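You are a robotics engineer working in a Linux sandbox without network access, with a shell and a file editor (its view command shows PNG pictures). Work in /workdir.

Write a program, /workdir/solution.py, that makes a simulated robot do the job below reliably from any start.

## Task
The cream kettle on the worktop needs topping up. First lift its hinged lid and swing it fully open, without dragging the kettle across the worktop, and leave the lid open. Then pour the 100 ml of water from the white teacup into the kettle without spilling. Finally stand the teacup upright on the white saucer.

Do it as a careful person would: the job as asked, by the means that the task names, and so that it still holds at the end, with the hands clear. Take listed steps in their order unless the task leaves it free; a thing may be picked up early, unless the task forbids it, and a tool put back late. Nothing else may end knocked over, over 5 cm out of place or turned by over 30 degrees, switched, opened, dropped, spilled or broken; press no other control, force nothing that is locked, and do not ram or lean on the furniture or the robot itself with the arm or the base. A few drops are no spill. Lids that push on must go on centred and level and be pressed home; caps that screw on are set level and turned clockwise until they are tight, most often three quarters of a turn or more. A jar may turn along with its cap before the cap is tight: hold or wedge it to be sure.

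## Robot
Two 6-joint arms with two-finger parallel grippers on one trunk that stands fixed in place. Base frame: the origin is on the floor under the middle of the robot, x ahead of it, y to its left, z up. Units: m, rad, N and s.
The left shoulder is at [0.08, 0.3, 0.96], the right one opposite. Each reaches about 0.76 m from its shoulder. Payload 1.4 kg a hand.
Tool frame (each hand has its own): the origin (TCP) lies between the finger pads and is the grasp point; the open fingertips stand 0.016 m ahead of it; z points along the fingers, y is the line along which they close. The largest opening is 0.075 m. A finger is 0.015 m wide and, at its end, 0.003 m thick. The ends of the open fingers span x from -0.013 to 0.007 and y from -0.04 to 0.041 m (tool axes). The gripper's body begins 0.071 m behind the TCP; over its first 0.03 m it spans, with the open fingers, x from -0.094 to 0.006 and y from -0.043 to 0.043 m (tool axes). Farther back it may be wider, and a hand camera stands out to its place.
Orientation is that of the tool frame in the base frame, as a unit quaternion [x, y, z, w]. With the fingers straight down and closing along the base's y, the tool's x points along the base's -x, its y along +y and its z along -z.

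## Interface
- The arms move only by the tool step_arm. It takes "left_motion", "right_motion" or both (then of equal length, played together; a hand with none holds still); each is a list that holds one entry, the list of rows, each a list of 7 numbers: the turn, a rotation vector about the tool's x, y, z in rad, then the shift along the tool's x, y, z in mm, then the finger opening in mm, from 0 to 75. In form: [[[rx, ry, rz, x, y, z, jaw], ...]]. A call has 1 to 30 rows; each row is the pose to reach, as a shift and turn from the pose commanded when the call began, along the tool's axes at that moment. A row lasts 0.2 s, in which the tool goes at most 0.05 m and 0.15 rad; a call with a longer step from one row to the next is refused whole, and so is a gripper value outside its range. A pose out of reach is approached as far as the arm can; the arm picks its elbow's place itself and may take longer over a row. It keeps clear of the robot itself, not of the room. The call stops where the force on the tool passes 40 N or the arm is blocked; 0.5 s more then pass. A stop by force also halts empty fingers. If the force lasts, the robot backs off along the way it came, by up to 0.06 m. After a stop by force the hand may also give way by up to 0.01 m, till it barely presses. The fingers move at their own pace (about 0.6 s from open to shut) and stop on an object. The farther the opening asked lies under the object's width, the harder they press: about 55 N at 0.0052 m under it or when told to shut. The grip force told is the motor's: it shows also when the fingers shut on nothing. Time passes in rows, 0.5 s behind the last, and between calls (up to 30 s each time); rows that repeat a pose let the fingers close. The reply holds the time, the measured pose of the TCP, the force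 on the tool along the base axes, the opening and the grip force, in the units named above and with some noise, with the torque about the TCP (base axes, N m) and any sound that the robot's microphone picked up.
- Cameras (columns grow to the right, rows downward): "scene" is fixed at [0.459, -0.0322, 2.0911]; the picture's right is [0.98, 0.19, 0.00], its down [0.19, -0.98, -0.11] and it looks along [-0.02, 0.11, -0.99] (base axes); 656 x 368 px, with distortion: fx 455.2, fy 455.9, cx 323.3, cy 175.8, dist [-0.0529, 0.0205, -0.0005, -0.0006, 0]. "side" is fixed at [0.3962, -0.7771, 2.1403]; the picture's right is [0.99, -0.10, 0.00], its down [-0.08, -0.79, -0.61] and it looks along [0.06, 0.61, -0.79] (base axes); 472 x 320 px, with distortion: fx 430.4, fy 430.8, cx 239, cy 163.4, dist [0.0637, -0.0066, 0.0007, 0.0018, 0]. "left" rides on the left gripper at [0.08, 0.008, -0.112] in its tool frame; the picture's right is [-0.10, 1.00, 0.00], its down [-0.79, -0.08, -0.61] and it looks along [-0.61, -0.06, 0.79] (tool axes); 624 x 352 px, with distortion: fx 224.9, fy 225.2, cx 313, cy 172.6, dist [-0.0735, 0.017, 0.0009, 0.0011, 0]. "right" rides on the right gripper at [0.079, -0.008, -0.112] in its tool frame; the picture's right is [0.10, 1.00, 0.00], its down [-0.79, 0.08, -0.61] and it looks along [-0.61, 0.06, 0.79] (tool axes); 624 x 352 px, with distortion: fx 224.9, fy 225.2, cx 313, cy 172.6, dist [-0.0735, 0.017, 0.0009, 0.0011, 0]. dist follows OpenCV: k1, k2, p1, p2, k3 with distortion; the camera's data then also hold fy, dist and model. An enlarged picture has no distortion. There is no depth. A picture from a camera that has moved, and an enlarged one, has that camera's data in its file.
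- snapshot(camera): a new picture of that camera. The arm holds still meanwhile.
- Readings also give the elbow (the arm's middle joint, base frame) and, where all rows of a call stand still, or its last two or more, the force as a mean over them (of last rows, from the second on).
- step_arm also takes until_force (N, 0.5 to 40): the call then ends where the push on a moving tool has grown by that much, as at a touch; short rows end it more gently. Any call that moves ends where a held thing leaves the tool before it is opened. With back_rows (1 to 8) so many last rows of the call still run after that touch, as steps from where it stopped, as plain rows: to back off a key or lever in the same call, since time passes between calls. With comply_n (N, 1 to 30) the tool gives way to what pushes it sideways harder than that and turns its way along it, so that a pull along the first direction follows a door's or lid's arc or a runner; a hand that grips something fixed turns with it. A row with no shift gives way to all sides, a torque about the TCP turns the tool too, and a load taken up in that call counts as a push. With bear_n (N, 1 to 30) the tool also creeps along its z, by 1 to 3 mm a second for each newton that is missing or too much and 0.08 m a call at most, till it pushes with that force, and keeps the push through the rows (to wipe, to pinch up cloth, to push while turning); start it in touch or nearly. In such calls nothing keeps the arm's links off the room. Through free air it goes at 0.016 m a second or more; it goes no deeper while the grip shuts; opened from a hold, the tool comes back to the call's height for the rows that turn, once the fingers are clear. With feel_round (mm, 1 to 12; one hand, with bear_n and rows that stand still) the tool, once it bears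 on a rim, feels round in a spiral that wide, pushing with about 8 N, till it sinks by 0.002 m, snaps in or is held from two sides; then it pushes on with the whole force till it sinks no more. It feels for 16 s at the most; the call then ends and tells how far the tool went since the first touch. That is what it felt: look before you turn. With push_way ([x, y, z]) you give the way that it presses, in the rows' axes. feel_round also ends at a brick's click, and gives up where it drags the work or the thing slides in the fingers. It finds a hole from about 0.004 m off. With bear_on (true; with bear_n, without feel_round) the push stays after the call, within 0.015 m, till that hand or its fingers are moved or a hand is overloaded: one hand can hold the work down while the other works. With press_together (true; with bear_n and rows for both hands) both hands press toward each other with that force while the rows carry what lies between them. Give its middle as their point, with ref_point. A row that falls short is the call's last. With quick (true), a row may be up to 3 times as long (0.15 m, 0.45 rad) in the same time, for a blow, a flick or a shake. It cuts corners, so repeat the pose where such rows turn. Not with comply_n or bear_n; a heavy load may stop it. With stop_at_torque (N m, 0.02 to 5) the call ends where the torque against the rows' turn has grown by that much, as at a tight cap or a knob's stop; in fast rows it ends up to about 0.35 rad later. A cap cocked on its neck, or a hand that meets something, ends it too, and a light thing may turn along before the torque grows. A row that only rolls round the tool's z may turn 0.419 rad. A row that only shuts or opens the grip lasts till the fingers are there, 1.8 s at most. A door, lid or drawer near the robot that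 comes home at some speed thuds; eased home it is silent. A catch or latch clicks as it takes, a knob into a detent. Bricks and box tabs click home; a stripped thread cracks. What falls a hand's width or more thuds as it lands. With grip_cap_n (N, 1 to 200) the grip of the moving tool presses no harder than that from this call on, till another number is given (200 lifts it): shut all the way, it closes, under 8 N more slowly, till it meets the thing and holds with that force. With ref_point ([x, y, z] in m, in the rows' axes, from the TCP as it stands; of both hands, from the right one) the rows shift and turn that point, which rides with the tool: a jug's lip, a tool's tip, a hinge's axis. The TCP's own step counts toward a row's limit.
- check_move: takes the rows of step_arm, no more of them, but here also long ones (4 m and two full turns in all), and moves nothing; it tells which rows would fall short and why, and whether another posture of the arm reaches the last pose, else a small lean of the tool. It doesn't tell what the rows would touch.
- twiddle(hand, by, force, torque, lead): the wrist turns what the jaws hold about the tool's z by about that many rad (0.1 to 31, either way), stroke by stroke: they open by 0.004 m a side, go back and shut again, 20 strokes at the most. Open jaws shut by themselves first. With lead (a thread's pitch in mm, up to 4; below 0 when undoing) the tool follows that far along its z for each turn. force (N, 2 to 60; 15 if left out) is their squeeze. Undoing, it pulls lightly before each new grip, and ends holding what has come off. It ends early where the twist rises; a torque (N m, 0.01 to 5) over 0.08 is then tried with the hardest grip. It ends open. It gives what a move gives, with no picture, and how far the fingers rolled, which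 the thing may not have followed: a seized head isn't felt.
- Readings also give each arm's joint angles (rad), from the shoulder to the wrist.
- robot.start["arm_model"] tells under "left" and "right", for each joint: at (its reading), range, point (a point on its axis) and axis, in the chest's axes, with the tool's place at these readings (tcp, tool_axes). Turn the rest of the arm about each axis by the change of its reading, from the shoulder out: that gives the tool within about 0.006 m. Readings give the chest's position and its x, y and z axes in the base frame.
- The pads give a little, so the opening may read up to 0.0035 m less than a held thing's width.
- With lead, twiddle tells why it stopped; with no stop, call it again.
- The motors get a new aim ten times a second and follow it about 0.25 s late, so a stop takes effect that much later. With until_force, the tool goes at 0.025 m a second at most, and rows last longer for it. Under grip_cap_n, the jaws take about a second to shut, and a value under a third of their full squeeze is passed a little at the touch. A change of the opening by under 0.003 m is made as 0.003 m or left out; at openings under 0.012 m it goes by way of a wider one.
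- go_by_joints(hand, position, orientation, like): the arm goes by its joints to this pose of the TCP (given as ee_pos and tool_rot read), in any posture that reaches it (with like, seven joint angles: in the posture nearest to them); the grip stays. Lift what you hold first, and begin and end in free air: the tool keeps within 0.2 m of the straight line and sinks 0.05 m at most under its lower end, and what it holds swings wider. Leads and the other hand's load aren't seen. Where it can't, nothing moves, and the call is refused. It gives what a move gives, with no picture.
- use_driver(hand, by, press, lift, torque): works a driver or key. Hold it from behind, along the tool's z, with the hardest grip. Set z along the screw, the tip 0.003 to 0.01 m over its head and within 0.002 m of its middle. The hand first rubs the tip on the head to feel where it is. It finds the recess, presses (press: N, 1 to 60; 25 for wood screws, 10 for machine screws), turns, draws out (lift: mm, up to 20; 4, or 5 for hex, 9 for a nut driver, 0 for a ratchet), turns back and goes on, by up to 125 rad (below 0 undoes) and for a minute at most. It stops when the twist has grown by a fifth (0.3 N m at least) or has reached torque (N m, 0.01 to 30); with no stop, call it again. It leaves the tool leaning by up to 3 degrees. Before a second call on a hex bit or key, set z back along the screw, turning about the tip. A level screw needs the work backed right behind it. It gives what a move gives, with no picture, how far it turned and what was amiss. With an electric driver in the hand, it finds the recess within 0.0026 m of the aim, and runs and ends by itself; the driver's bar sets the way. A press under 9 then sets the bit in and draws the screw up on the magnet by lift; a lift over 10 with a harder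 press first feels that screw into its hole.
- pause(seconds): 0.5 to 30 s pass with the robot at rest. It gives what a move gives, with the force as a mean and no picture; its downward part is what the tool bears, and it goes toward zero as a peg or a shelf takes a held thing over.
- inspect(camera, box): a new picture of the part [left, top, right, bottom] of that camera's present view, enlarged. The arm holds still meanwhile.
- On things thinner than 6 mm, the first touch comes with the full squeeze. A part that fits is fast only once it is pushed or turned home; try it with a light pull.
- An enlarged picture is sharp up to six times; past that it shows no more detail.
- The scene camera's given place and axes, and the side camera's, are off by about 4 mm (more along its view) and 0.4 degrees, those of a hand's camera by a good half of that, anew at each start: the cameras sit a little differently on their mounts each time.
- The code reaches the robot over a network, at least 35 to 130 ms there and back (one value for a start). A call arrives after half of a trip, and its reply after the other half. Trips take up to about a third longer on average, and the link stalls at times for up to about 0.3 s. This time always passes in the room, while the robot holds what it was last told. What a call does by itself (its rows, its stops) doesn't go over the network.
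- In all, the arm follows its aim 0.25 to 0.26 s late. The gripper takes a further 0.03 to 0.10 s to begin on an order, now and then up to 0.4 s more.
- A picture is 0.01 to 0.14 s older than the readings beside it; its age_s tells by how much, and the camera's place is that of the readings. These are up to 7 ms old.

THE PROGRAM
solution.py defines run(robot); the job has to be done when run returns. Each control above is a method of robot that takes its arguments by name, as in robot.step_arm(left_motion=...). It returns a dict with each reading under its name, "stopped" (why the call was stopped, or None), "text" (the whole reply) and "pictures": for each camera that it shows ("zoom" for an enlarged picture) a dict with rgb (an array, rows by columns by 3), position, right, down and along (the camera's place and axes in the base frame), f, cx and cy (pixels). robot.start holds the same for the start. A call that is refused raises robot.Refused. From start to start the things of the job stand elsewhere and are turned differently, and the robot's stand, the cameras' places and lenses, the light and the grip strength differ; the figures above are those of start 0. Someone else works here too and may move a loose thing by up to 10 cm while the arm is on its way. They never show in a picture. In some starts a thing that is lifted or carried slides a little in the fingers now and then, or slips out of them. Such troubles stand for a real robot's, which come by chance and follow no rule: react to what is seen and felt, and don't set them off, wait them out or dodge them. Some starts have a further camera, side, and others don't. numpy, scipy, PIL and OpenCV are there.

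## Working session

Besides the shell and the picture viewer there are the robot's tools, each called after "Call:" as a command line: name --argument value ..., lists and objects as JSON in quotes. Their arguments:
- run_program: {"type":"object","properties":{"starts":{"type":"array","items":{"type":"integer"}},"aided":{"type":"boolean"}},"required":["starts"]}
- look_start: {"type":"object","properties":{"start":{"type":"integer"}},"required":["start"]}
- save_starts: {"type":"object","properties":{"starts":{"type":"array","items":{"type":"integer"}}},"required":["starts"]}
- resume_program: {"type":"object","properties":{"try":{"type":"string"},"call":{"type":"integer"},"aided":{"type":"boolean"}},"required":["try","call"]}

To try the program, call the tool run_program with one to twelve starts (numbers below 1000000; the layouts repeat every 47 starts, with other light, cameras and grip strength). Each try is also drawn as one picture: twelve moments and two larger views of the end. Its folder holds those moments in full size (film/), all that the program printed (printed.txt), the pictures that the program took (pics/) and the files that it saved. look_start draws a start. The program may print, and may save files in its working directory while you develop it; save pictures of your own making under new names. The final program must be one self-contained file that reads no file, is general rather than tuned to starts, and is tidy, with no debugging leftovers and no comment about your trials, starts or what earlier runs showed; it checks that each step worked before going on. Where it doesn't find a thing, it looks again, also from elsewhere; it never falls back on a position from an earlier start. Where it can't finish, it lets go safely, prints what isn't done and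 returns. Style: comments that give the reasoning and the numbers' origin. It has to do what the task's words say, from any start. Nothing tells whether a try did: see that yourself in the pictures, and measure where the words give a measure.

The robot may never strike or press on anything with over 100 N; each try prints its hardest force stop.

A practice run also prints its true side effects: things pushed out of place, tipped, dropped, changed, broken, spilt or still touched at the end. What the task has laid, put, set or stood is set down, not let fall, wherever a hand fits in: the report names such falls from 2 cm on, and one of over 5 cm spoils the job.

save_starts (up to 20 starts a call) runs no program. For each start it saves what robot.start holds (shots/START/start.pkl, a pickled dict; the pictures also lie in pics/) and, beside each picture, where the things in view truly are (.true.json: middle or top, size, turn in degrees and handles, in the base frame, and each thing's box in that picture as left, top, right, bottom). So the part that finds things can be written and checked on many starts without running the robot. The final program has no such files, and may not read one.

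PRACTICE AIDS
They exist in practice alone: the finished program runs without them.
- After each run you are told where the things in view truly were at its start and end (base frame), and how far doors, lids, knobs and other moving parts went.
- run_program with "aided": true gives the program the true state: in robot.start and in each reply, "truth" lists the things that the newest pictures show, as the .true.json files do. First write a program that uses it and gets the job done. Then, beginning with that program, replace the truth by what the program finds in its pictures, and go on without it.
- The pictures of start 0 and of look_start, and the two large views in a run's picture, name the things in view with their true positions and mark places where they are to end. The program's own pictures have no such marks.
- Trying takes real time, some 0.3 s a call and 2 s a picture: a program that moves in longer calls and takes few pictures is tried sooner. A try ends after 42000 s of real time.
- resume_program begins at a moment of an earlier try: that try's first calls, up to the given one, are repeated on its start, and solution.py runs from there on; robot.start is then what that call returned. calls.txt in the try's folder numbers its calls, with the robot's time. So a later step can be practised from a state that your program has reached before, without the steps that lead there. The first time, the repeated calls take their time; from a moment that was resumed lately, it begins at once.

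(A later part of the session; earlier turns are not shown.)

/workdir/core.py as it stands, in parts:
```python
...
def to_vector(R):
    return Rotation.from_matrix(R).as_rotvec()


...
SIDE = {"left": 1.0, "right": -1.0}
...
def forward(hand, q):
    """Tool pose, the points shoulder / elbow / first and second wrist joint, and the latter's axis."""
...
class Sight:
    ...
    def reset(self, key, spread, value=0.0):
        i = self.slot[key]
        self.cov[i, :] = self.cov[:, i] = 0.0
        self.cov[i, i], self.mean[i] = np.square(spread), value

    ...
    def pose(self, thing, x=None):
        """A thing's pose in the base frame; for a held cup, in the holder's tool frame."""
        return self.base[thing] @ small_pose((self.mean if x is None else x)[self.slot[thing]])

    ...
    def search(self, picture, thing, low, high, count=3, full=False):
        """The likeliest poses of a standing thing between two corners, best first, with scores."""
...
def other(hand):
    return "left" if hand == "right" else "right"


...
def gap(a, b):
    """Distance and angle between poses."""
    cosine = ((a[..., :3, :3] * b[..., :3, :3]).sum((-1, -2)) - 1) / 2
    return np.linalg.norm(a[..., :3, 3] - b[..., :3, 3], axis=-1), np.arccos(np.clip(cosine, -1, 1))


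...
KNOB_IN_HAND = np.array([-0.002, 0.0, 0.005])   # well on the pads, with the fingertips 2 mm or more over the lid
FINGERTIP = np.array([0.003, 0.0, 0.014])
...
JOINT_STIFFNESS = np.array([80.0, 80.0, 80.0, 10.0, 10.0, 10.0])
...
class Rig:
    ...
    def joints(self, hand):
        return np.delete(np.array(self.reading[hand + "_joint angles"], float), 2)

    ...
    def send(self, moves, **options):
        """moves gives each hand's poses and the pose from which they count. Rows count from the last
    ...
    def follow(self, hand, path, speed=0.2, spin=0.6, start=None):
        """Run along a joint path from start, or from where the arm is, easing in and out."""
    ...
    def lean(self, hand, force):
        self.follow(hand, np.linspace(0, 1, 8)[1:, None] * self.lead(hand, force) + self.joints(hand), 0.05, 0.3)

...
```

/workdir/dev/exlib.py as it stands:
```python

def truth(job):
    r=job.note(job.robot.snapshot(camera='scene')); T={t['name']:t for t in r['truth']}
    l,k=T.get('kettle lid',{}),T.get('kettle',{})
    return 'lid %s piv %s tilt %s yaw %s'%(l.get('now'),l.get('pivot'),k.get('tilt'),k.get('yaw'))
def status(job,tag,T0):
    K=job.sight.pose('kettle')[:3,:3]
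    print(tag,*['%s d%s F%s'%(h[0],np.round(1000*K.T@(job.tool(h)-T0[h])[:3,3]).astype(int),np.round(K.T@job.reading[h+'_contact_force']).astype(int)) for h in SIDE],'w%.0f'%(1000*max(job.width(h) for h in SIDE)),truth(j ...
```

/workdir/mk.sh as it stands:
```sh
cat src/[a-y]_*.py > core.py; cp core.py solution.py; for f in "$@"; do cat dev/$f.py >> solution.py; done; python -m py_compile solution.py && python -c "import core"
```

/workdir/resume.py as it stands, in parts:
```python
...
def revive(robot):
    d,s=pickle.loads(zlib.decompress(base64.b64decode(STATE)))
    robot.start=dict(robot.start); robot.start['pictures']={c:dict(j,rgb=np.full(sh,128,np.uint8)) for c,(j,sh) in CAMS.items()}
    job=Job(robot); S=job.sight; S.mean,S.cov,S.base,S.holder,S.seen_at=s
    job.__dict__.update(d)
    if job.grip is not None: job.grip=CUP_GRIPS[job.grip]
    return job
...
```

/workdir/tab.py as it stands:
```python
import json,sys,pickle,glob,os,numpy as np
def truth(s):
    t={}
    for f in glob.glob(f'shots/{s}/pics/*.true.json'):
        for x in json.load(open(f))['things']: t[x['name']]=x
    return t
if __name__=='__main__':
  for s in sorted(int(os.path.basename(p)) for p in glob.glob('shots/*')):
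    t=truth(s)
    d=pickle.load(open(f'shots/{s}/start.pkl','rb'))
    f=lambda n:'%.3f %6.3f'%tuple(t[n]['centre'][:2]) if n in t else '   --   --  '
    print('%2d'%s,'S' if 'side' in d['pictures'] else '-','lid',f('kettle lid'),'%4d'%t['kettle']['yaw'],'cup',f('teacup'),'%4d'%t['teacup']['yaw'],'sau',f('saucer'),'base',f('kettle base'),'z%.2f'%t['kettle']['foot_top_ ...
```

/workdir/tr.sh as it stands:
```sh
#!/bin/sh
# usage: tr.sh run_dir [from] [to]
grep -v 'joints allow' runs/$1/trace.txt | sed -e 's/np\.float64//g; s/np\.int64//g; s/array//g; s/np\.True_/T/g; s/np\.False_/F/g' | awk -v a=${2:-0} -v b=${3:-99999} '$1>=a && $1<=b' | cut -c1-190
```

```bash
cd /workdir && for n in 025 026 027 028 029; do echo "== $n"; cut -c1-200 runs/${n}_start33/printed.txt | head -24; done; cat dev/old/common.py | sed -n 20,46p | cut -c1-220
```

```text
== 025
None
unpress lid 60.3 [0.589, -0.022, 1.109] 0 -22.0 w 0.0 [-3.5, 1.2, -1.0] [-0.03, -0.1, 0.0] [0.4745, 0.0294, 1.1209] p1.84 r0.00  
up lid 60.3 [0.589, -0.022, 1.109] 0 -22.0 w 0.0 [-4.1, 2.9, -4.1] [-0.02, -0.09, -0.02] [0.4742, 0.0298, 1.1663] p1.89 r0.00  
fwd lid 60.4 [0.589, -0.022, 1.109] 0 -22.0 w 0.0 [-4.9, 1.5, -3.7] [-0.08, -0.05, 0.03] [0.5197, 0.0098, 1.1677] p1.89 r-0.00  
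fwd lid 60.4 [0.589, -0.022, 1.109] 0 -22.0 w 0.0 [-7.5, 3.5, -5.6] [-0.02, -0.04, 0.05] [0.5321, 0.0051, 1.1668] p1.89 r-0.00  
let go lid 57.3 [0.589, -0.022, 1.109] 0 -22.0 w 0.0 [-5.14, 1.92, -3.44] [-0.04, -0.11, 0.06] [0.5321, 0.0052, 1.1671] p1.89 r-0.00  
away lid 57.4 [0.589, -0.022, 1.109] 0 -22.0 w 0.0 [-5.2, 2.4, -3.8] [-0.07, -0.07, 0.07] [0.5322, 0.0053, 1.1672] p1.89 r-0.00  
0 lid 60.0 [0.589, -0.022, 1.109] 0 -22.0 w 0.0 [-4.0, 1.7, -3.5] [-0.06, -0.05, 0.03] [0.5367, 0.0032, 1.167] p1.89 r-0.00  
1 lid 63.7 [0.589, -0.022, 1.109] 0 -22.0 w 0.0 [-8.6, 3.7, -7.5] [-0.04, -0.04, -0.03] [0.543, -0.0, 1.1655] p1.90 r-0.00  
2 lid 69.4 [0.589, -0.022, 1.109] 0 -22.0 w 0.0 [-9.1, 4.7, -6.2] [-0.07, -0.06, 0.03] [0.5482, -0.002, 1.1666] p1.90 r-0.00  
3 lid 75.9 [0.589, -0.022, 1.109] 0 -22.0 w 0.0 [-3.0, 1.2, -3.3] [-0.06, 0.02, 0.03] [0.5538, -0.0039, 1.1683] p1.89 r-0.00  
4 lid 82.0 [0.589, -0.022, 1.109] 0 -22.0 w 0.0 [-6.8, 3.6, -4.4] [-0.05, -0.06, 0.05] [0.5599, -0.0063, 1.1669] p1.89 r-0.00  
0 lid 82.0 [0.589, -0.022, 1.109] 0 -22.0 w 0.0 [6.2, -2.7, 4.3] [0.03, 0.04, 0.01] [0.5568, -0.0047, 1.1568] p1.92 r-0.00  
1 lid 82.0 [0.589, -0.022, 1.109] 0 -22.0 w 0.0 [6.4, -3.3, 4.3] [0.01, 0.08, -0.01] [0.5488, -0.0015, 1.1571] p1.92 r-0.00  
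2 lid 82.0 [0.589, -0.022, 1.109] 0 -22.0 w 0.0 [6.9, -3.9, 5.1] [0.01, 0.09, -0.03] [0.5417, 0.0024, 1.1569] p1.92 r-0.00  
p lid 82.0 [0.589, -0.022, 1.109] 0 -22.0 w 0.0 [5.04, -2.7, 3.17] [0.03, 0.09, 0.0] [0.5416, 0.0023, 1.1567] p1.92 r-0.00  
== 026
(-0.07, 0) [-0.072  0.     0.21 ] [-0.063 -0.001  0.191]
(-0.08, 0) [-0.08   0.     0.208] [-0.081  0.     0.193]
(-0.09, 0) [-0.09  -0.     0.208] [-0.09  -0.     0.177]
(-0.062, 0.015) [-0.062  0.015  0.208] [-0.056  0.014  0.192]
(-0.066, -0.014) [-0.066 -0.015  0.208] [-0.061 -0.015  0.192]
(-0.05, 0.028) [-0.049  0.029  0.208] [-0.04   0.026  0.191]
(-0.046, 0) [-0.045  0.     0.203] [-0.041 -0.002  0.185]
(-0.035, 0) [-0.035 -0.001  0.209] [-0.031 -0.002  0.177]
(-0.052, -0.04) [-0.052 -0.039  0.209] [-0.053 -0.039  0.179]
end lid 81.9 [0.589, -0.022, 1.109] 0 -22.0 w 0.0 [-4.2, 2.9, -3.7] [-0.02, -0.07, 0.01] [0.4596, -0.0081, 1.1519] p2.21 r0.04  
== 027
{'kettle': (0.68, 360), 'cup': (0.5, 104)} [0.473 0.26  0.91 ]
{'cup': (0.72, 232), 'kettle': (0.89, 604)}
{'cup': (0.61, 204)}
{'cup': (0.45, 196)}
[0.064 0.    0.048]
[0.064 0.    0.048]
w 0.0109 elbow: [0.0289, -0.258, 1.2138]
left joints allow a turn about the tool's z of: [2.269, -1.92]
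chest position: [-0.0001, 0.0001, 0.9598]
chest axes: [[1.0, 0.0, 0.0], [0.0, 1.0, 0.0], [0.0, 0.0, 1.0]]
{'cup': (0.74, 228)} [ 0.001 -0.     0.001  0.008  0.022  0.012] 0.0109
[[ 0.053 -0.011  0.999]
 [ 0.457  0.263  0.936]] [{'name': 'teacup', 'centre': [0.459, 0.267, 0.965], 'size': [0.112, 0.086, 0.062], 'yaw': -173.0, 'tilt': 5, 'foot_top_z': [0.928, 1.002], 'handles': [[0.408, 0.26, 0.979]]}]
== 028
up est [0.442 0.259 0.998] tilt 0.4 true ([0.456, 0.267, 0.997], 3) 0.0109 ['taken']
1.0203879776425628 [[ 16. 270.  50.   0.   0.  16.]
 [ 28. 270.  50.   0.   0.  16.]
 [ 42. 270.  50.   0.   0.  16.]
 [ 58. 270.  50.   0.   0.  16.]
 [ 78. 255.  50.   0.   0.  16.]
 [ 98. 240.  50. -10.   7.  16.]]
30
(np.float64(0.015728087890275983), np.float64(0.05438944952981254))
there est [ 0.469 -0.027  1.166] tilt 13.1 true ([0.477, -0.021, 1.162], 13) 0.0109 ['taken']
{'kettle': (0.6, 368), 'cup': (0.71, 164)} [-0.001  0.001  0.003  0.014  0.003 -0.003] [ 0.001 -0.001  0.001  0.007  0.017  0.015]
seen est [ 0.468 -0.024  1.161] tilt 13.0 true ([0.477, -0.021, 1.162], 13) 0.0109 ['taken']
settled est [ 0.478 -0.04   1.156] tilt 16.1 true ([0.485, -0.039, 1.157], 15) 0.0109 ['taken']
[ 0.836 -0.047 -1.571]
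28 est [ 0.475 -0.04   1.158] tilt 27.7 true ([0.482, -0.039, 1.16], 27) 0.0109 ['taken']
Traceback (most recent call last):
  File "solution.py", line 1280, in run
    G.note(robot.inspect(camera='scene',box=[310,100,430,220])); G.wrap('scene',G.reading['pictures']['zoom'])
                                                                                ~~~~~~~~~~~~~~~~~~~~~^^^^^^^^
KeyError: 'zoom'
== 029
up est [0.443 0.261 0.998] tilt 0.5 true ([0.456, 0.267, 0.997], 3) 0.0109 ['taken']
1.0203879776425628 [[ 16. 270.  50.   0.   0.  16.]
 [ 28. 270.  50.   0.   0.  16.]
 [ 42. 270.  50.   0.   0.  16.]
 [ 58. 270.  50.   0.   0.  16.]
 [ 78. 255.  50.   0.   0.  16.]
 [ 98. 240.  50. -10.   7.  16.]]
[ 0.527 -0.004  0.91 ]
(np.float64(0.0192956631135359), np.float64(0.048714089757772056))
there est [ 0.469 -0.028  1.173] tilt 13.3 true ([0.476, -0.022, 1.168], 12) 0.0109 ['taken']
{'kettle': (0.64, 360), 'cup': (0.75, 160)} [-0.001 -0.     0.002  0.018  0.003 -0.003] [ 0.001 -0.001  0.001  0.006  0.024  0.017]
seen est [ 0.467 -0.025  1.167] tilt 13.0 true ([0.476, -0.022, 1.168], 12) 0.0109 ['taken']
settled est [ 0.478 -0.039  1.154] tilt 16.2 true ([0.487, -0.037, 1.155], 15) 0.0109 ['taken']
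[ 0.489 -0.154  1.797]
28 est [ 0.475 -0.04   1.162] tilt 27.5 true ([0.482, -0.039, 1.163], 27) 0.0109 ['taken']
[ 2.913 -1.439  1.153]
42 est [ 0.477 -0.042  1.161] tilt 42.3 true ([0.485, -0.04, 1.163], 41) 0.0109 ['taken']
[ 1.926 -2.645  7.123]
58 est [ 0.478 -0.041  1.166] tilt 58.2 true ([0.486, -0.037, 1.169], 57) 0.0109 ['taken']
[-3.265  1.599  7.484]
78 est [ 0.48  -0.03   1.173] tilt 77.5 true ([0.488, -0.026, 1.176], 77) 0.0109 ['taken']
[ 1.735 -1.582  2.255]
98 est [ 0.486 -0.014  1.177] tilt 97.2 true ([0.495, -0.01, 1.178], 97) 0.0109 ['taken']
    def room(s,h): return Room(s.S,h,s.edge,s.G.joints(other(h)),s.G.jaw[other(h)])
    def go(s,h,T):
        q,sp=s.S.readings_for(h,T); assert sp>0,sp; s.G.follow(h,free_route(s.room(h),s.G.joints(h),q,s.G.jaw[h]))
    def cal(s,h):
        k=SIDE[h]; K=s.S.pose('kettle')[:3,3]
        for T in (frame(aim(-0.5*k,0.8,-0.6*k),[K[0]-.16,K[1]+.1*k,1.2]),frame(aim(-0.5*k,0.6,0),[K[0]-.2,K[1]+.22*k,1.12])):
            s.go(h,T); s.look(s.G.snapshot(h),['kettle','cup','saucer'])
    def reach(s,h,g,jaw,way=None):
        G,S=s.G,s.S; G.set_jaw(h,jaw); way=-g[:3,2] if way is None else way
        s.go(h,S.pose('kettle')@shift(.06*way)@g); s.look(G.snapshot(h),['kettle'])
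        G.glide(h,S.pose('kettle')@shift(.025*way)@g,speed=.06); s.look(G.snapshot(h),['kettle'])
        G.glide(h,S.pose('kettle')@g,speed=.04); G.settle(h,S.pose('kettle')@g); G.snapshot(h)
    def tr(s,tag,h):
        G=s.G; r=G.reading; G.note(s.robot.snapshot(camera='scene')); T={t['name']:t for t in G.reading['truth']}; L=T.get('kettle lid',{'now':-99,'pivot':0})
        print(tag,'lid',L['now'],L['pivot'],T['kettle']['tilt'],T['kettle']['yaw'],'w',G.width(h),r.get(h+'_mean force') or r[h+'_contact_force'],r[h+'_ft_torque'],r[h+'_ee_pos'],'p%.2f r%.2f'%(G.joints(h)[1:4].sum(),G.j
    def lead(s,h,w,n=6,**o):
        q=s.G.joints(h); T=forward(h,q)[0]; new=forward(h,q+jac(h,q).T@w/KQ)[0]
        return s.G.send(h,between(T,new,n+1)[1:],T,**o)
    def keep(s): pickle.dump((s.S.mean,s.S.cov,s.S.base,s.edge,s.G.jaw),open('state.pkl','wb'))
    def load(s,run):
        import glob
        s.S.mean,s.S.cov,s.S.base,s.edge,s.G.jaw=pickle.load(open(glob.glob('/workdir/runs/%03d_*/state.pkl'%run)[0],'rb'))
    def cupcmp(s,tag,h):
        G,S=s.G,s.S; r=G.note(s.robot.snapshot(camera='scene')); t=[t for t in r['truth'] if t['name']=='teacup']
        C=G.tool(h)@S.pose('cup'); c=C@[0.013,0,0.031,1]
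        print(tag,'est',c[:3],'tilt %.1f'%np.degrees(np.arccos(C[2,2])),'true',t and (t[0]['centre'],t[0]['tilt']),G.width(h),[l for l in r['text'].split('\n') if not l.startswith(('left','right','chest','stop','time'))]
    def zoom(s,cam,box): s.G.wrap(cam,s.robot.inspect(camera=cam,box=box)['pictures']['zoom'])
```

```bash
cd /workdir && for n in 020 021 022 023 024; do echo "== $n"; cut -c1-150 runs/${n}_start33/printed.txt | grep -v '^\[' | head -16; done; tail -22 runs/020_start33/solution.py | cut -c1-200
```

```text
== 020
None
down lid -0.0 [0.589, -0.02, 1.109] 0 -21.0 w 0.0 [3.2, -1.7, 3.4] [0.09, 0.04, -0.05] [0.4748, 0.0288, 1.1209] p1.85 r-0.01  
grip lid 0.0 [0.589, -0.02, 1.109] 0 -21.0 w 0.0226 [-1.45, -1.02, 0.68] [-0.02, -0.02, -0.05] [0.5231, 0.0037, 1.1314] p1.70 r-0.08  
== 021
None
press lid -0.0 [0.589, -0.02, 1.109] 0 -21.0 w 0.0 [-0.6, -0.6, 6.9] [-0.01, -0.05, -0.01] [0.4745, 0.0295, 1.1181] p1.85 r-0.00  
0 lid 0.1 [0.589, -0.021, 1.109] 0 -22.0 w 0.0226 [-11.6, -3.2, -9.2] [0.01, -0.6, -0.06] [0.5233, 0.0027, 1.133] p1.78 r-0.12  
1 lid 0.2 [0.589, -0.021, 1.109] 0 -22.0 w 0.0226 [-8.1, -3.6, -8.4] [-0.21, -0.64, -0.06] [0.5235, 0.0025, 1.1335] p1.82 r-0.13  
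2 lid 0.2 [0.589, -0.021, 1.109] 0 -22.0 w 0.0226 [-7.0, -2.7, -11.6] [-0.18, -0.61, 0.1] [0.5235, 0.0016, 1.1341] p1.85 r-0.13  
3 lid 3.8 [0.587, -0.025, 1.109] 0 -23.0 w 0.0226 [-6.4, -0.9, -10.3] [0.04, 0.13, 0.21] [0.5234, 0.0002, 1.1391] p1.88 r-0.09  
let go lid 2.9 [0.587, -0.025, 1.109] 0 -23.0 w 0.0449 [-0.01, 0.4, -2.41] [0.0, 0.03, -0.08] [0.5258, 0.0032, 1.1793] p1.75 r-0.08  
p lid 2.9 [0.587, -0.025, 1.109] 0 -23.0 w 0.0449 [1.37, 0.95, -0.82] [-0.02, 0.08, -0.06] [0.5258, 0.0032, 1.1797] p1.75 r-0.08  
== 022
None
press lid -0.0 [0.589, -0.02, 1.109] 0 -21.0 w 0.0 [-0.6, -0.6, 6.9] [-0.01, -0.05, -0.01] [0.4745, 0.0295, 1.1181] p1.85 r-0.00  
3 lid 4.2 [0.587, -0.025, 1.109] 0 -23.0 w 0.0226 [-5.6, -3.0, -10.9] [0.17, 0.09, 0.16] [0.5233, -0.0002, 1.1399] p1.88 r-0.08  
(0, [0.0, 4.0, 58.0]) lid 10.6 [0.586, -0.027, 1.109] 0 -24.0 w 0.0226 [-11.3, -4.8, -12.6] [0.41, -0.01, 0.13] [0.5255, -0.0013, 1.1473] p1.89 r0.02 
(1, [-1.0, 5.0, 58.0]) lid 16.9 [0.585, -0.028, 1.109] 0 -25.0 w 0.0226 [-12.1, -5.9, -14.5] [0.48, 0.03, 0.27] [0.5293, -0.0031, 1.1546] p1.92 r0.11 
(2, [-0.0, 5.0, 57.0]) lid 23.3 [0.584, -0.029, 1.109] 0 -26.0 w 0.0226 [-13.1, -4.3, -14.6] [0.39, 0.06, 0.17] [0.5337, -0.0057, 1.1617] p1.94 r0.19 
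(3, [-1.0, 7.0, 58.0]) lid 29.1 [0.584, -0.03, 1.109] 0 -27.0 w 0.0226 [-8.7, -4.6, -10.3] [0.18, 0.12, 0.2] [0.5378, -0.0084, 1.1676] p1.96 r0.28  
(4, [-1.0, 5.0, 58.0]) lid 35.1 [0.584, -0.029, 1.109] 0 -27.0 w 0.0226 [-13.7, -5.6, -16.5] [0.31, 0.0, 0.25] [0.5439, -0.0098, 1.1735] p1.98 r0.36  
(5, [-3.0, 5.0, 58.0]) lid 41.6 [0.584, -0.027, 1.11] 1 -27.0 w 0.0226 [-11.4, -4.9, -12.0] [0.37, -0.11, 0.24] [0.551, -0.0105, 1.1791] p2.00 r0.45  
(6, [1.0, 3.0, 61.0]) lid 43.9 [0.585, -0.027, 1.11] 1 -28.0 w 0.0226 [-5.4, -3.9, -9.2] [0.44, -0.02, 0.27] [0.553, -0.0115, 1.18] p2.00 r0.49  
(7, [6.0, 2.0, 64.0]) lid 45.7 [0.584, -0.027, 1.11] 1 -28.0 w 0.0226 [-2.3, -2.7, -5.9] [0.31, 0.03, 0.29] [0.5546, -0.0128, 1.1809] p1.99 r0.53  
let go lid 2.9 [0.584, -0.029, 1.109] 0 -28.0 w 0.0449 [2.04, -0.37, -1.17] [-0.05, 0.04, 0.0] [0.5548, -0.0102, 1.2188] p1.83 r0.53  
p lid 2.9 [0.584, -0.029, 1.109] 0 -28.0 w 0.0449 [0.78, -0.26, -0.92] [-0.03, 0.07, 0.02] [0.5543, -0.0101, 1.2194] p1.83 r0.53  
== 023
None
press lid -0.0 [0.589, -0.02, 1.109] 0 -21.0 w 0.0 [-0.6, -0.6, 6.9] [-0.01, -0.05, -0.01] [0.4745, 0.0295, 1.1181] p1.85 r-0.00  
0 lid 0.1 [0.589, -0.021, 1.109] 0 -22.0 w 0.0226 [-11.6, -3.2, -9.2] [0.01, -0.6, -0.06] [0.5233, 0.0027, 1.133] p1.78 r-0.12  
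1 lid 0.2 [0.589, -0.021, 1.109] 0 -22.0 w 0.0226 [-8.1, -3.6, -8.4] [-0.21, -0.64, -0.06] [0.5235, 0.0025, 1.1335] p1.82 r-0.13  
2 lid 0.2 [0.589, -0.021, 1.109] 0 -22.0 w 0.0226 [-7.0, -2.7, -11.6] [-0.18, -0.61, 0.1] [0.5235, 0.0016, 1.1341] p1.85 r-0.13  
3 lid 3.8 [0.587, -0.025, 1.109] 0 -23.0 w 0.0226 [-6.4, -0.9, -10.3] [0.04, 0.13, 0.21] [0.5234, 0.0002, 1.1391] p1.88 r-0.09  
(8, [1.0, 0.0, 3.0]) lid 4.8 [0.589, -0.022, 1.109] 0 -22.0 w 0.0226 [5.5, 1.8, 4.0] [-0.16, -0.03, -0.18] [0.5257, 0.0017, 1.1382] p1.74 r0.03  
(8, [1.0, 1.0, 3.0]) lid 4.8 [0.589, -0.022, 1.109] 0 -22.0 w 0.0226 [2.98, 1.43, 2.82] [-0.1, 0.02, -0.15] [0.5262, 0.0009, 1.1379] p1.74 r0.03  
(16, [2.0, 1.0, 5.0]) lid 11.5 [0.589, -0.022, 1.109] 0 -22.0 w 0.0226 [-4.9, -1.0, -2.8] [-0.04, -0.14, 0.12] [0.5299, -0.001, 1.146] p1.75 r0.14  
(28, [2.0, 2.0, 4.0]) lid 23.9 [0.589, -0.022, 1.109] 0 -22.0 w 0.0226 [-9.5, -3.0, -6.2] [0.2, -0.26, 0.22] [0.5388, -0.0049, 1.1595] p1.77 r0.33  
(40, [3.0, 1.0, 2.0]) lid 35.9 [0.589, -0.022, 1.109] 0 -22.0 w 0.0226 [-8.8, -2.2, -4.4] [0.04, -0.22, -0.02] [0.5493, -0.0086, 1.1706] p1.79 r0.52  
(52, [3.0, 0.0, 2.0]) lid 48.4 [0.589, -0.022, 1.109] 0 -22.0 w 0.0226 [-14.6, -4.8, -6.6] [0.39, -0.23, -0.03] [0.5625, -0.0137, 1.1791] p1.81 r0.72 
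(64, [4.0, 1.0, 0.0]) lid 59.8 [0.589, -0.022, 1.109] 0 -22.0 w 0.0226 [0.0, -0.1, 0.5] [0.02, -0.09, 0.0] [0.5762, -0.0196, 1.1843] p1.82 r0.90  
(72, [4.0, 2.0, 2.0]) lid 67.7 [0.589, -0.021, 1.109] 0 -22.0 w 0.0226 [-3.6, -2.2, -0.2] [-0.02, -0.15, -0.02] [0.5849, -0.0235, 1.1848] p1.81 r1.05 
(78, [11.0, -0.0, 2.0]) lid 68.6 [0.589, -0.021, 1.109] 0 -22.0 w 0.0226 [-6.3, -1.8, 0.5] [0.03, -0.18, 0.05] [0.5861, -0.0243, 1.1846] p1.80 r1.07  
(82, [12.0, -0.0, 1.0]) lid 72.5 [0.589, -0.021, 1.109] 0 -22.0 w 0.0226 [0.7, -0.4, 0.2] [0.14, -0.21, 0.1] [0.5897, -0.0264, 1.1844] p1.79 r1.15  
== 024
None
press lid -0.0 [0.589, -0.02, 1.109] 0 -21.0 w 0.0 [-0.6, -0.6, 6.9] [-0.01, -0.05, -0.01] [0.4745, 0.0295, 1.1181] p1.85 r-0.00  
0 lid 0.1 [0.589, -0.021, 1.109] 0 -22.0 w 0.0226 [-11.6, -3.2, -9.2] [0.01, -0.6, -0.06] [0.5233, 0.0027, 1.133] p1.78 r-0.12  
1 lid 0.1 [0.589, -0.021, 1.109] 0 -22.0 w 0.0226 [-7.6, -2.5, -9.4] [-0.08, -0.48, 0.17] [0.5232, 0.0021, 1.1334] p1.82 r-0.13  
2 lid 0.2 [0.589, -0.021, 1.109] 0 -22.0 w 0.0226 [-9.1, -2.2, -10.7] [-0.21, -0.61, 0.01] [0.5237, 0.0015, 1.1343] p1.85 r-0.13  
3 lid 3.5 [0.587, -0.024, 1.109] 0 -23.0 w 0.0226 [-3.4, -2.1, -8.3] [-0.01, 0.24, 0.14] [0.5234, 0.0, 1.1389] p1.88 r-0.09  
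(8, [1.0, 1.0, 4.0]) lid 5.0 [0.589, -0.021, 1.109] 0 -22.0 w 0.0226 [0.4, -1.5, 0.1] [-0.15, -0.02, 0.02] [0.5262, 0.0008, 1.1381] p1.74 r0.03  
(8, [1.0, 1.0, 4.0]) lid 5.0 [0.589, -0.021, 1.109] 0 -22.0 w 0.0226 [2.34, 1.06, 2.57] [-0.11, 0.01, -0.11] [0.5261, 0.0009, 1.1382] p1.74 r0.03  
(16, [1.0, 1.0, 5.0]) lid 11.7 [0.589, -0.022, 1.109] 0 -22.0 w 0.0226 [-5.4, -1.1, -3.1] [-0.01, -0.19, 0.08] [0.5299, -0.0012, 1.1462] p1.75 r0.14  
(28, [2.0, 1.0, 3.0]) lid 23.9 [0.589, -0.022, 1.109] 0 -22.0 w 0.0226 [-7.9, -2.5, -4.6] [0.0, -0.23, 0.04] [0.5384, -0.0045, 1.1595] p1.77 r0.33  
(40, [3.0, 2.0, 3.0]) lid 35.6 [0.589, -0.022, 1.109] 0 -22.0 w 0.0226 [-11.1, -2.7, -5.0] [-0.01, -0.22, 0.12] [0.5494, -0.0093, 1.1702] p1.80 r0.51 
(52, [4.0, 0.0, 1.0]) lid 48.3 [0.589, -0.022, 1.109] 0 -22.0 w 0.0226 [-1.0, -1.5, 0.3] [-0.02, -0.17, -0.03] [0.5621, -0.0141, 1.1796] p1.80 r0.72  
(64, [3.0, 2.0, 2.0]) lid 60.3 [0.589, -0.022, 1.109] 0 -22.0 w 0.0226 [-12.3, -2.7, -6.1] [0.22, -0.26, -0.1] [0.5768, -0.0198, 1.184] p1.82 r0.92  
(72, [5.0, 1.0, 1.0]) lid 67.3 [0.589, -0.021, 1.109] 0 -22.0 w 0.0226 [-3.7, -2.3, -0.5] [0.06, -0.21, 0.01] [0.5845, -0.0233, 1.1848] p1.81 r1.04  
(78, [12.0, -1.0, 1.0]) lid 68.5 [0.589, -0.021, 1.109] 0 -22.0 w 0.0226 [-4.4, -1.0, 0.4] [0.08, -0.19, 0.03] [0.5856, -0.0241, 1.1848] p1.80 r1.07  
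(82, [11.0, -0.0, -0.0]) lid 73.1 [0.589, -0.021, 1.109] 0 -22.0 w 0.0226 [5.1, 1.4, 2.2] [-0.57, 0.23, 0.14] [0.5911, -0.0259, 1.1855] p1.77 r1.17  
        for T in (frame(aim(-0.5*k,0.8,-0.6*k),[K[0]-.16,K[1]+.1*k,1.2]),frame(aim(-0.5*k,0.6,0),[K[0]-.2,K[1]+.22*k,1.12])):
            s.go(h,T); s.look(s.G.snapshot(h),['kettle','cup','saucer'])
    def reach(s,h,g,jaw,way=None):
        G,S=s.G,s.S; G.set_jaw(h,jaw); way=-g[:3,2] if way is None else way
        s.go(h,S.pose('kettle')@shift(.06*way)@g); s.look(G.snapshot(h),['kettle'])
        G.glide(h,S.pose('kettle')@shift(.025*way)@g,speed=.06); s.look(G.snapshot(h),['kettle'])
        G.glide(h,S.pose('kettle')@g,speed=.04); G.settle(h,S.pose('kettle')@g); G.snapshot(h)
    def tr(s,tag,h):
        G=s.G; r=G.reading; G.note(s.robot.snapshot(camera='scene')); T={t['name']:t for t in G.reading['truth']}; L=T.get('kettle lid',{'now':-99,'pivot':0})
        print(tag,'lid',L['now'],L['pivot'],T['kettle']['tilt'],T['kettle']['yaw'],'w',G.width(h),r.get(h+'_mean force') or r[h+'_contact_force'],r[h+'_ft_torque'],r[h+'_ee_pos'],'p%.2f r%.2f'%(G.join
    def lead(s,h,w,n=6,**o):
        q=s.G.joints(h); T=forward(h,q)[0]; new=forward(h,q+jac(h,q).T@w/KQ)[0]
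        return s.G.send(h,between(T,new,n+1)[1:],T,**o)
    def keep(s): pickle.dump((s.S.mean,s.S.cov,s.S.base,s.edge,s.G.jaw),open('state.pkl','wb'))
def run(robot):
  try:
    E=Ex(robot); G,S=E.G,E.S; E.begin(); E.cal('left'); E.cal('right')
    E.reach('left',frame(aim(deg(-15),deg(68),0),[-0.054,0.002,0.205])@shift([-0.006,0,-0.016]),0.0,Z)
    print(G.glide('left',shift([0,0,-.035])@G.tool('left'),speed=.02)); E.tr('down','left'); print(inverse(S.pose('kettle'))@G.tool('left')@[0.006,0,0.016,1]); G.snapshot('left')
    E.reach('right',frame(aim(deg(85),deg(85),0),KNOB)@shift([0.0,0,-0.003]),0.045)
    G.set_jaw('right',0,200,6); E.tr('grip','right'); G.close_up('scene',S.pose('kettle')[:3,3]+.2*Z,.12); G.close_up('side',S.pose('kettle')[:3,3]+.2*Z,.12); E.keep()
  finally: save()
```

```bash
cd /workdir && cat t_lid.py | head -30; ./tr.sh 035_start1 20 117 | grep -v ' fit ' | cut -c1-170 | head -60
```

```text
from lib import *
from tab import truth
import time,sys
def world(s):
    S=Sight(); F=truth_frames(s)
    for t in PARTS: S.put(t,F[t],six(0,0,0,0))
    T=truth(s%47); edge=T['dishwasher power button']['centre'][0]-0.02 if 'dishwasher power button' in T else 0.4
    return S,edge
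def ang(R):
    z=R[:3,2]; az=np.arctan2(z[1],z[0]); ti=np.arccos(-z[2]); r=aim(az,ti,0).T@R[:3,:3]
    return np.round(np.degrees([az,ti,np.arctan2(r[1,0],r[0,0])])).astype(int).tolist()
if __name__=='__main__':
  for s in [int(a) for a in sys.argv[1:]] or range(47):
    S,edge=world(s); K=S.pose('kettle'); t=time.time(); p=plan_lid(S,edge)
    print('%2d'%s,np.round(K[:2,3],2),'%4.0f'%np.degrees(np.arctan2(K[1,0],K[0,0])),'%.1fs'%(time.time()-t),end=' ')
    if p is None: print('NONE'); continue
    print('%.1f'%p['worth'],p['hand'][0],np.round(p['grip']*[57.3,57.3,1],2).tolist(),'to %.0f'%np.degrees(p['reach']),p['hold'][0],ang(p['hold'][2]),'' if p['push'] is None else np.round(p['push']*[57.3,57.3,57.3,1,1],3).tolist())
 24  open_lid
 24   lid_is_open
 26    = False
 26   find kettle
 28    = [0.59 0.01 0.91] 11
 28   plan ('5.9', 'left', ([292.522,  80.006,   0.35 ]), '30', ('spout', ([ 0.917, -0.38 , -0.122])), ([-0.131,  1.396,  1.396,  0.08 ,  0.   ]))
 28   steady right spout
 28    reach right kettle
 41     = [-0.4 -0.4  0.8]
 42    lean right [-0. -0. -4.] [ 0.1  0.4 -2.8]
 42    = (([-0.065, -0.   ,  0.197]), 0.0)
 42   reach left kettle
 56    = [ 0.8 -1.   0.8]
 57   knob w 0.0227 angle 0.9 [-0.015  0.004  0.221] [-0.077  0.003  0.201]
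 58      true [(-0.0, [0.649, 0.02, 1.109], None, None), (None, None, 0, 11.0)]
 58   unlatch left spout
 59    lean left [0. 0. 2.] [-0.2 -0.4  1.1]
 60    knob w 0.0227 angle 1.4 [-0.015  0.004  0.221] [-0.078  0.004  0.201]
 61       true [(0.0, [0.649, 0.02, 1.109], None, None), (None, None, 0, 11.0)]
 62    knob w 0.0227 angle 1.4 [-0.015  0.005  0.221] [-0.078  0.003  0.202]
 63       true [(0.0, [0.649, 0.02, 1.109], None, None), (None, None, 0, 11.0)]
 64    knob w 0.0227 angle 0.9 [-0.016  0.004  0.221] [-0.078  0.003  0.201]
 65       true [(0.0, [0.649, 0.02, 1.109], None, None), (None, None, 0, 11.0)]
 66    knob w 0.0227 angle 1.4 [-0.015  0.004  0.221] [-0.077  0.003  0.202]
 67       true [(0.1, [0.649, 0.02, 1.109], None, None), (None, None, 0, 11.0)]
 68    knob w 0.0227 angle 1.7 [-0.015  0.005  0.222] [-0.078  0.003  0.202]
 69       true [(0.0, [0.65, 0.02, 1.109], None, None), (None, None, 0, 11.0)]
 70    RAISED Setback('the arm stopped (stopped in row 10 (left hand): the held thing left the tool; the commanded pose is now the measured one)')
 70   RAISED Setback('the arm stopped (stopped in row 10 (left hand): the held thing left the tool; the commanded pose is now the measured one)')
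 70  clear_hands
 73   lean right [0. 0. 4.] [ 3.6  0.7 17.2]
 76  open_lid
 76   lid_is_open
 78    = False
 78   find kettle
 80    = [0.586 0.02  0.91 ] 20
 80   plan ('6.2', 'left', ([285.021,  87.006,   0.15 ]), '40', ('spout', ([ 0.917, -0.38 , -0.122])), ([-0.262,  1.396,  1.396,  0.08 ,  0.   ]))
 80   steady right spout
 80    reach right kettle
 96     = [ 0.7 -0.   0.9]
 97    lean right [-0. -0. -4.] [-1.  -0.  -5.6]
 97    = (([-0.065,  0.   ,  0.195]), 0.0)
 97   reach left kettle
112    = [ 0.6 -1.2  0.1]
113   knob w 0.0226 angle 2.1 [-0.012  0.005  0.221] [-0.075  0.001  0.201]
114      true [(2.9, [0.642, 0.038, 1.109], None, None), (None, None, 0, 20.0)]
114   unlatch left spout
115    lean left [0. 0. 2.] [ 0.  -0.1  0.4]
116    knob w 0.0226 angle 2.7 [-0.012  0.005  0.221] [-0.075  0.002  0.2  ]
117       true [(3.2, [0.642, 0.038, 1.109], None, None), (None, None, 0, 20.0)]
```

```bash
cd /workdir && cat > dev/ex.py <<'E'

def wrench_lead(job,hand,f,t):
    q = job.joints(hand)
    tool, nudged = forward(hand, q)[0], forward(hand, q + 1e-6 * np.eye(6))[0]
    slopes = np.c_[nudged[:, :3, 3] - tool[:3, 3], to_vector(nudged[:, :3, :3] @ tool[:3, :3].T)] / 1e-6
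    return slopes @ np.r_[f, t] / JOINT_STIFFNESS
def experiment(robot):
    job=revive(robot); T0={h:job.tool(h) for h in SIDE}; hand='right'
    job.sight.reset('lid',1e-3,0.0)
    job.lean('left',-4*Z); status(job,'press',T0)
    K=job.sight.pose('kettle'); q0=job.joints(hand); lead=wrench_lead(job,hand,2*Z,K[:3,1]); print(lead)
    t=0
    for t1 in (.4,.6,.8,1.0,1.15,1.3,1.45,1.6,1.8,2.0,2.2):
        job.follow(hand,[q0+t1*lead],start=q0+t*lead); t=t1
        print(np.round(K[:3,:3].T@job.reading[hand+'_ft_torque'],2),'%.1f'%np.degrees(to_vector(job.tool(hand)[:3,:3]@T0[hand][:3,:3].T)@K[:3,1]),end=' '); status(job,t,T0)
        if job.tool(hand)[2,3]-T0[hand][2,3]>0.007: break
E
sh mk.sh trace state exlib ex
```

```text
(no output)
```

Call:
resume_program --try "035_start33" --call 57 --aided true

```text
start 33: the program ran to its end; ended at 104 s after 24 calls; force stops 0; side effects: kettle lid is still touched; kettle is still touched; picture: runs/038_start33/film.png
truly, at the start (base frame, m): kettle lid middle [0.535, 0.001, 1.109], turned to -0.0 degrees (shut 0.0, open 82.0); teacup middle [0.469, 0.263, 0.941], turned -171.0 degrees; kettle middle [0.561, -0.009, 1.008], turned -21.0 degrees; saucer middle [0.519, -0.363, 0.92], turned 1.0 degrees; dishwasher start button middle [0.4, -0.17, 0.771], slid to -0.0 (shut 0.0, open 0.002); dishwasher power button middle [0.4, 0.17, 0.771], slid to -0.0 (shut 0.0, open 0.002); dishwasher program dial middle [0.391, 0.11, 0.777], turned to 0.0 degrees (shut 0.0, open 240.0); kettle switch middle [0.548, -0.108, 0.932], turned to -0.0 degrees (shut 0.0, open 14.0); top right waiters' station drawer middle [0.626, -0.472, 0.788], slid to 0.0 (shut 0.0, open 0.475); kettle base middle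 [0.728, -0.304, 0.921], turned -90.0 degrees; second right waiters' station drawer middle [0.626, -0.472, 0.642], slid to 0.0 (shut 0.0, open 0.475)
truly, at the end (base frame, m): kettle lid middle [0.535, 0.001, 1.109], turned to 0.1 degrees (shut 0.0, open 82.0); teacup middle [0.469, 0.263, 0.941], turned -171.0 degrees; kettle middle [0.561, -0.01, 1.008], turned -21.0 degrees; saucer middle [0.519, -0.363, 0.92], turned 1.0 degrees; lid middle [0.898, 0.15, 1.12], turned -90.0 degrees; kettle base middle [0.728, -0.304, 0.921], turned -90.0 degrees; water bottle middle [0.898, 0.15, 1.016], turned -90.0 degrees; ramekin middle [0.908, 0.0, 0.933], turned 180.0 degrees; dishwasher tablet middle [0.908, 0.014, 0.925], turned 180.0 degrees; dishwasher tablet middle [0.908, -0.014, 0.925], turned 180.0 degrees
truly, parts that move: kettle lid turns from 0 (shut) to 82 (open) degrees: -0 at the start, -0 to 0.1 on the way, 0.1 at the end; dishwasher start button slides from 0 (shut) to 2 (open) mm: -0 at the start, -0 to -0 on the way, -0 at the end; dishwasher power button slides from 0 (shut) to 2 (open) mm: -0 at the start, -0 to -0 on the way, -0 at the end; dishwasher program dial turns from 0 (shut) to 240 (open) degrees: 0 at the start, 0 to 0 on the way, 0 at the end; kettle switch turns from 0 (shut) to 14 (open) degrees: -0 at the start, -0 to -0 on the way, -0 at the end; top right waiters' station drawer slides from 0 (shut) to 475 (open) mm: 0 at the start, 0 to 0 on the way, 0 at the end; second right waiters' station drawer slides from 0 (shut) to 475 (open) mm: 0 at the start, 0 to 0 on the way, 0 at the end
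press l d[ 0  0 -2] F[-3 -1 11] r d[ 0  0 -1] F[-2 -3  1] w23 lid 0.0 piv [0.589, -0.02, 1.109] tilt 0 yaw -21.0
[ 0.    -0.004 -0.001  0.042 -0.011  0.099]
[ 0.06 -0.44 -0.02] 0.2 0.4 l d[ 0  0 -2] F[-1  0 10] r d[0 0 0] F[-3 -3  0] w23 lid 0.1 piv [0.589, -0.02, 1.109] tilt 0 yaw -21.0
[ 0.15 -0.56  0.02] 0.4 0.6 l d[ 0  0 -2] F[-1 -1  9] r d[0 0 0] F[-3 -3  0] w23 lid 0.1 piv [0.589, -0.02, 1.109] tilt 0 yaw -21.0
[ 0.06 -0.63  0.1 ] 0.9 0.8 l d[ 0  0 -2] F[-1 -1 10] r d[-1  0  0] F[-2 -3  1] w23 lid 0.1 piv [0.589, -0.02, 1.109] tilt 0 yaw -21.0
[ 0.07 -0.7   0.15] 1.5 1.0 l d[ 0  0 -2] F[-1 -1 10] r d[-1  0  1] F[-2 -1  0] w23 lid 0.1 piv [0.589, -0.02, 1.109] tilt 0 yaw -21.0
[ 0.08 -0.63  0.15] 2.3 1.15 l d[ 0  0 -2] F[-1 -1  9] r d[-1  0  1] F[-3 -2  0] w23 lid 0.1 piv [0.589, -0.02, 1.109] tilt 0 yaw -21.0
[ 0.02 -0.63  0.1 ] 3.2 1.3 l d[ 0  0 -2] F[-1  0  9] r d[-1  0  1] F[2 1 0] w23 lid 0.1 piv [0.589, -0.02, 1.109] tilt 0 yaw -21.0
[ 0.05 -0.54  0.35] 4.2 1.45 l d[ 0  0 -2] F[-1  0 11] r d[-1  0  0] F[-1  0  0] w23 lid 0.1 piv [0.589, -0.02, 1.109] tilt 0 yaw -21.0
[ 0.04 -0.69  0.29] 4.4 1.6 l d[ 0  0 -2] F[0 0 9] r d[-1  0  0] F[2 1 0] w23 lid 0.1 piv [0.589, -0.02, 1.109] tilt 0 yaw -21.0
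[ 0.08 -0.53  0.23] 6.7 1.8 l d[ 0  0 -2] F[-1  0 10] r d[-1  0  1] F[-2 -2  1] w22 lid 0.0 piv [0.589, -0.021, 1.109] tilt 0 yaw -21.0
[ 0.09 -0.71  0.2 ] 6.9 2.0 l d[ 0  0 -2] F[-1  0  9] r d[-1  0  1] F[ 2  2 -1] w22 lid 0.1 piv [0.589, -0.021, 1.109] tilt 0 yaw -21.0
[-0.05 -0.56  0.3 ] 8.1 2.2 l d[ 0  0 -2] F[-1 -1 10] r d[-1  0  0] F[5 4 2] w22 lid 0.1 piv [0.589, -0.021, 1.109] tilt 0 yaw -21.0
```

```bash
cd /workdir && export OMP_NUM_THREADS=1 OPENBLAS_NUM_THREADS=1; (python t_lid.py $(seq 0 23) > /tmp/a.txt & python t_lid.py $(seq 24 46) > /tmp/b.txt; wait); cat /tmp/a.txt /tmp/b.txt | sort -k4 -n | sed 's/\.0,/,/g' | python -c "
import sys,re
rows=[l.rstrip() for l in sys.stdin]
rows.sort(key=lambda l: float(re.search(r'\]\s+(-?\d+)',l).group(1)))
print('\n'.join(r[:110] for r in rows))"
```

```text
31 [0.65 0.11] -180 0.9s 6.2 l [127.51, 80.01, -0.3] to 82 handle [-98, 86, 0]
32 [0.66 0.05] -180 0.8s 5.9 l [127.51, 87.01, -0.3] to 82 handle [-98, 86, 0]
35 [ 0.59 -0.08] -176 2.1s 6.2 r [240.02, 80.01, -0.3] to 82 handle [90, 86, 0]
38 [ 0.52 -0.12] -171 3.4s 6.4 l [105.01, 80.01, -0.0] to 82 handle [-142, 74, 0]
37 [ 0.7 -0.1] -171 0.3s 5.8 r [210.02, 87.01, -0.6] to 82 handle [90, 86, 0]
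15 [0.57 0.01] -169 2.7s 6.4 l [112.51, 80.01, -0.0] to 82 handle [-112, 74, 0]
40 [0.7  0.02] -165 0.2s 4.8 l [135.01, 87.01, -0.3] to 82 handle [-128, 74, 0]
25 [ 0.58 -0.06] -164 2.8s 6.4 l [112.51, 80.01, -0.0] to 82 handle [-142, 74, 0]
16 [ 0.61 -0.03] -159 2.1s 6.4 l [105.01, 80.01, -0.0] to 82 handle [-142, 86, 0]
 7 [0.64 0.08] -155 1.5s 6.4 l [105.01, 80.01, -0.0] to 82 handle [-120, 74, 0]
44 [ 0.65 -0.01] -134 1.0s 6.4 l [105.01, 80.01, -0.0] to 82 handle [-158, 74, 0]
30 [0.61 0.04] -131 1.3s 7.1 r [150.01, 80.01, -0.45] to 82 spout [75, 83, 0]
 5 [ 0.65 -0.02] -127 0.8s 6.8 r [142.51, 80.01, -0.45] to 82 spout [90, 83, -70]
39 [0.71 0.07] -123 0.4s 6.2 l [90.01, 87.01, -0.0] to 82 handle [-165, 86, 0]
45 [0.66 0.02] -100 0.4s 7.1 r [112.51, 87.01, -0.0] to 82 spout [60, 83, 0]
 4 [0.68 0.04]  -87 0.2s 6.8 r [112.51, 87.01, -0.0] to 82 spout [53, 83, 0]
 8 [ 0.64 -0.11]  -76 0.4s 7.4 r [82.51, 80.01, -0.0] to 82 spout [15, 83, 0]
 0 [0.6  0.14]  -71 0.5s 7.1 r [105.01, 87.01, -0.0] to 82 spout [22, 75, 0]
36 [0.64 0.04]  -59 0.3s 7.2 r [90.01, 87.01, -0.0] to 82 spout [-8, 83, 0]
11 [0.55 0.03]  -29 0.6s 7.3 r [97.51, 80.01, -0.0] to 82 spout [7, 75, 0]
33 [0.54 0.  ]  -21 0.6s 7.2 r [97.51, 87.01, -0.0] to 82 spout [-8, 83, 0]
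28 [ 0.59 -0.01]   -3 5.3s 5.5 r [60, 80.01, 0.35] to 23 spout [15, 83, -70] [-22.502, 80.006, 80.006, 0.08, 0
41 [0.57 0.05]   -2 4.8s 5.8 l [315.02, 72.01, 0.6] to 30 spout [75, 83, -70] [30.002, 80.006, -80.006, 0.08, 
 1 [0.59 0.01]   11 1.6s 5.8 l [292.52, 87.01, 0.15] to 30 spout [-22, 83, 35] [-15.001, 80.006, 80.006, 0.08,
29 [0.67 0.07]   15 1.2s 4.6 l [285.02, 87.01, 0.6] to 23 spout [-22, 83, 35] [30.002, 104.008, -80.006, 0.08,
26 [0.55 0.03]   21 0.6s 7.1 l [270.02, 80.01, 0.15] to 82 spout [-8, 83, 0]
34 [0.68 0.05]   27 0.9s NONE
27 [ 0.63 -0.01]   29 0.7s 6.0 l [270.02, 80.01, 0.35] to 40 spout [-8, 83, 0] [37.503, 92.007, -80.006, 0.08,
42 [ 0.62 -0.03]   45 0.4s 7.2 l [262.52, 87.01, -0.0] to 82 spout [-8, 83, 0]
 9 [0.62 0.  ]   45 0.4s 7.2 l [270.02, 87.01, -0.0] to 82 spout [-8, 83, 0]
17 [0.61 0.03]   45 0.5s 7.4 l [255.02, 80.01, -0.0] to 82 spout [-8, 83, 0]
46 [0.67 0.04]   53 0.3s 7.1 l [255.02, 87.01, -0.0] to 82 spout [-8, 83, 0]
 3 [0.64 0.04]   57 0.4s 7.4 l [247.52, 80.01, -0.0] to 82 spout [-8, 83, 0]
23 [ 0.68 -0.01]   80 0.2s 7.2 l [262.52, 87.01, -0.0] to 82 spout [-30, 83, 0]
20 [0.67 0.06]   98 0.3s 7.4 l [247.52, 80.01, -0.0] to 82 spout [-60, 83, 0]
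21 [0.73 0.09]  113 0.1s NONE
24 [ 0.6  -0.06]  117 1.3s 7.1 l [217.52, 80.01, -0.45] to 82 spout [-53, 83, 0]
43 [0.59 0.01]  120 1.0s 7.3 l [247.52, 80.01, -0.15] to 82 spout [-53, 83, 0]
13 [0.55 0.14]  127 0.8s 7.3 l [255.02, 80.01, -0.0] to 82 spout [-60, 83, 0]
22 [0.6  0.02]  129 0.9s 7.2 l [232.52, 80.01, -0.3] to 82 spout [-67, 83, 0]
14 [0.66 0.08]  134 0.7s 5.7 r [262.52, 87.01, -0.0] to 82 handle [180, 74, 0]
10 [ 0.56 -0.08]  147 1.7s 6.9 l [150.01, 80.01, -0.6] to 82 spout [-83, 83, 35]
18 [0.65 0.07]  153 0.8s 6.0 r [247.52, 87.01, -0.0] to 82 handle [142, 74, 0]
 6 [ 0.72 -0.04]  159 0.2s 3.9 r [225.02, 87.01, -0.15] to 82 handle [165, 86, 0]
19 [ 0.74 -0.15]  160 0.2s 5.1 r [217.52, 87.01, -0.45] to 82 handle [135, 86, 0]
 2 [ 0.47 -0.16]  169 3.8s 6.5 l [112.51, 80.01, -0.0] to 82 spout [-105, 65, 70]
12 [ 0.67 -0.04]  176 0.6s 5.2 r [225.02, 87.01, -0.45] to 82 handle [150, 74, 0]
```

```bash
cd /workdir && cat >> dev/exlib.py <<'E'
def wrench_lead(job,hand,f,t=np.zeros(3),q=None,at=None):
    q = job.joints(hand) if q is None else q
    tool, nudged = forward(hand, q)[0], forward(hand, q + 1e-6 * np.eye(6))[0]
    slopes = np.c_[nudged[:, :3, 3] - tool[:3, 3], to_vector(nudged[:, :3, :3] @ tool[:3, :3].T)] / 1e-6
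    if at is not None: t=t+np.cross(tool[:3,:3]@at,f)
    return slopes @ np.r_[f, t] / JOINT_STIFFNESS
def pulses(job,hand,way,pre,forces,extra=4.0,at=FINGERTIP,twist=0.55,quick=False,htorque=0.0):
    o=other(hand); K=job.sight.pose('kettle')[:3,:3]; T0={h:job.tool(h) for h in SIDE}
    q0={h:job.joints(h) for h in SIDE}
    up=wrench_lead(job,hand,Z,at=KNOB_IN_HAND); tw=wrench_lead(job,hand,0*Z,twist*K[:,1]); dn=wrench_lead(job,o,K@way,htorque*K[:,1],at=at)
    print('leads',up,tw,dn,q0)
    now={hand:0*up,o:pre*dn}
    for F in forces:
        D=F+extra
        keys=[(now[hand],now[o]),(3*up+tw,D*dn),(F*up+tw,D*dn),None,(3*up+tw,D*dn),(3*up+tw,6*dn)]
        rows={hand:[],o:[]}; last=keys[0]
        for i,k in enumerate(keys[1:]):
            k=k or last
            n=1
            for h,a,b in zip((hand,o),last,k):
                d,an=gap(forward(h,q0[h]+a)[0],forward(h,q0[h]+b)[0]); m=3 if quick and i==3 else 1; n=max(n,int(max(d/0.045,an/0.135)/m)+1)
            for h,a,b in zip((hand,o),last,k): rows[h]+=list(np.linspace(a,b,n+1)[1:])
            last=k
        try: job.send({h:(forward(h,q0[h]+np.array(rows[h]))[0],forward(h,q0[h]+now[h])[0]) for h in SIDE},**({'quick':True} if quick else {}))
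        except Setback as e: print(e); status(job,F,T0); return
        now={hand:last[0],o:last[1]}
        print('%.1f'%np.degrees(to_vector(job.tool(hand)[:3,:3]@T0[hand][:3,:3].T)@K[:,1]),end=' '); status(job,'%.1f'%F,T0)
        if job.tool(hand)[2,3]-T0[hand][2,3]>0.0055: break
    job.send({h:(forward(h,q0[h]+np.linspace(now[h],now[h]*(h==o),4))[0],forward(h,q0[h]+now[h])[0]) for h in SIDE}); status(job,'relax',T0)
E
cat > dev/ex.py <<'E'

def experiment(robot):
    job=revive(robot); job.sight.reset('lid',1e-3,0.0)
    pulses(job,'right',np.array([0.17,0,-1]),4,6*1.12**np.arange(13))
E
sh mk.sh trace state exlib ex
```

```text
(no output)
```

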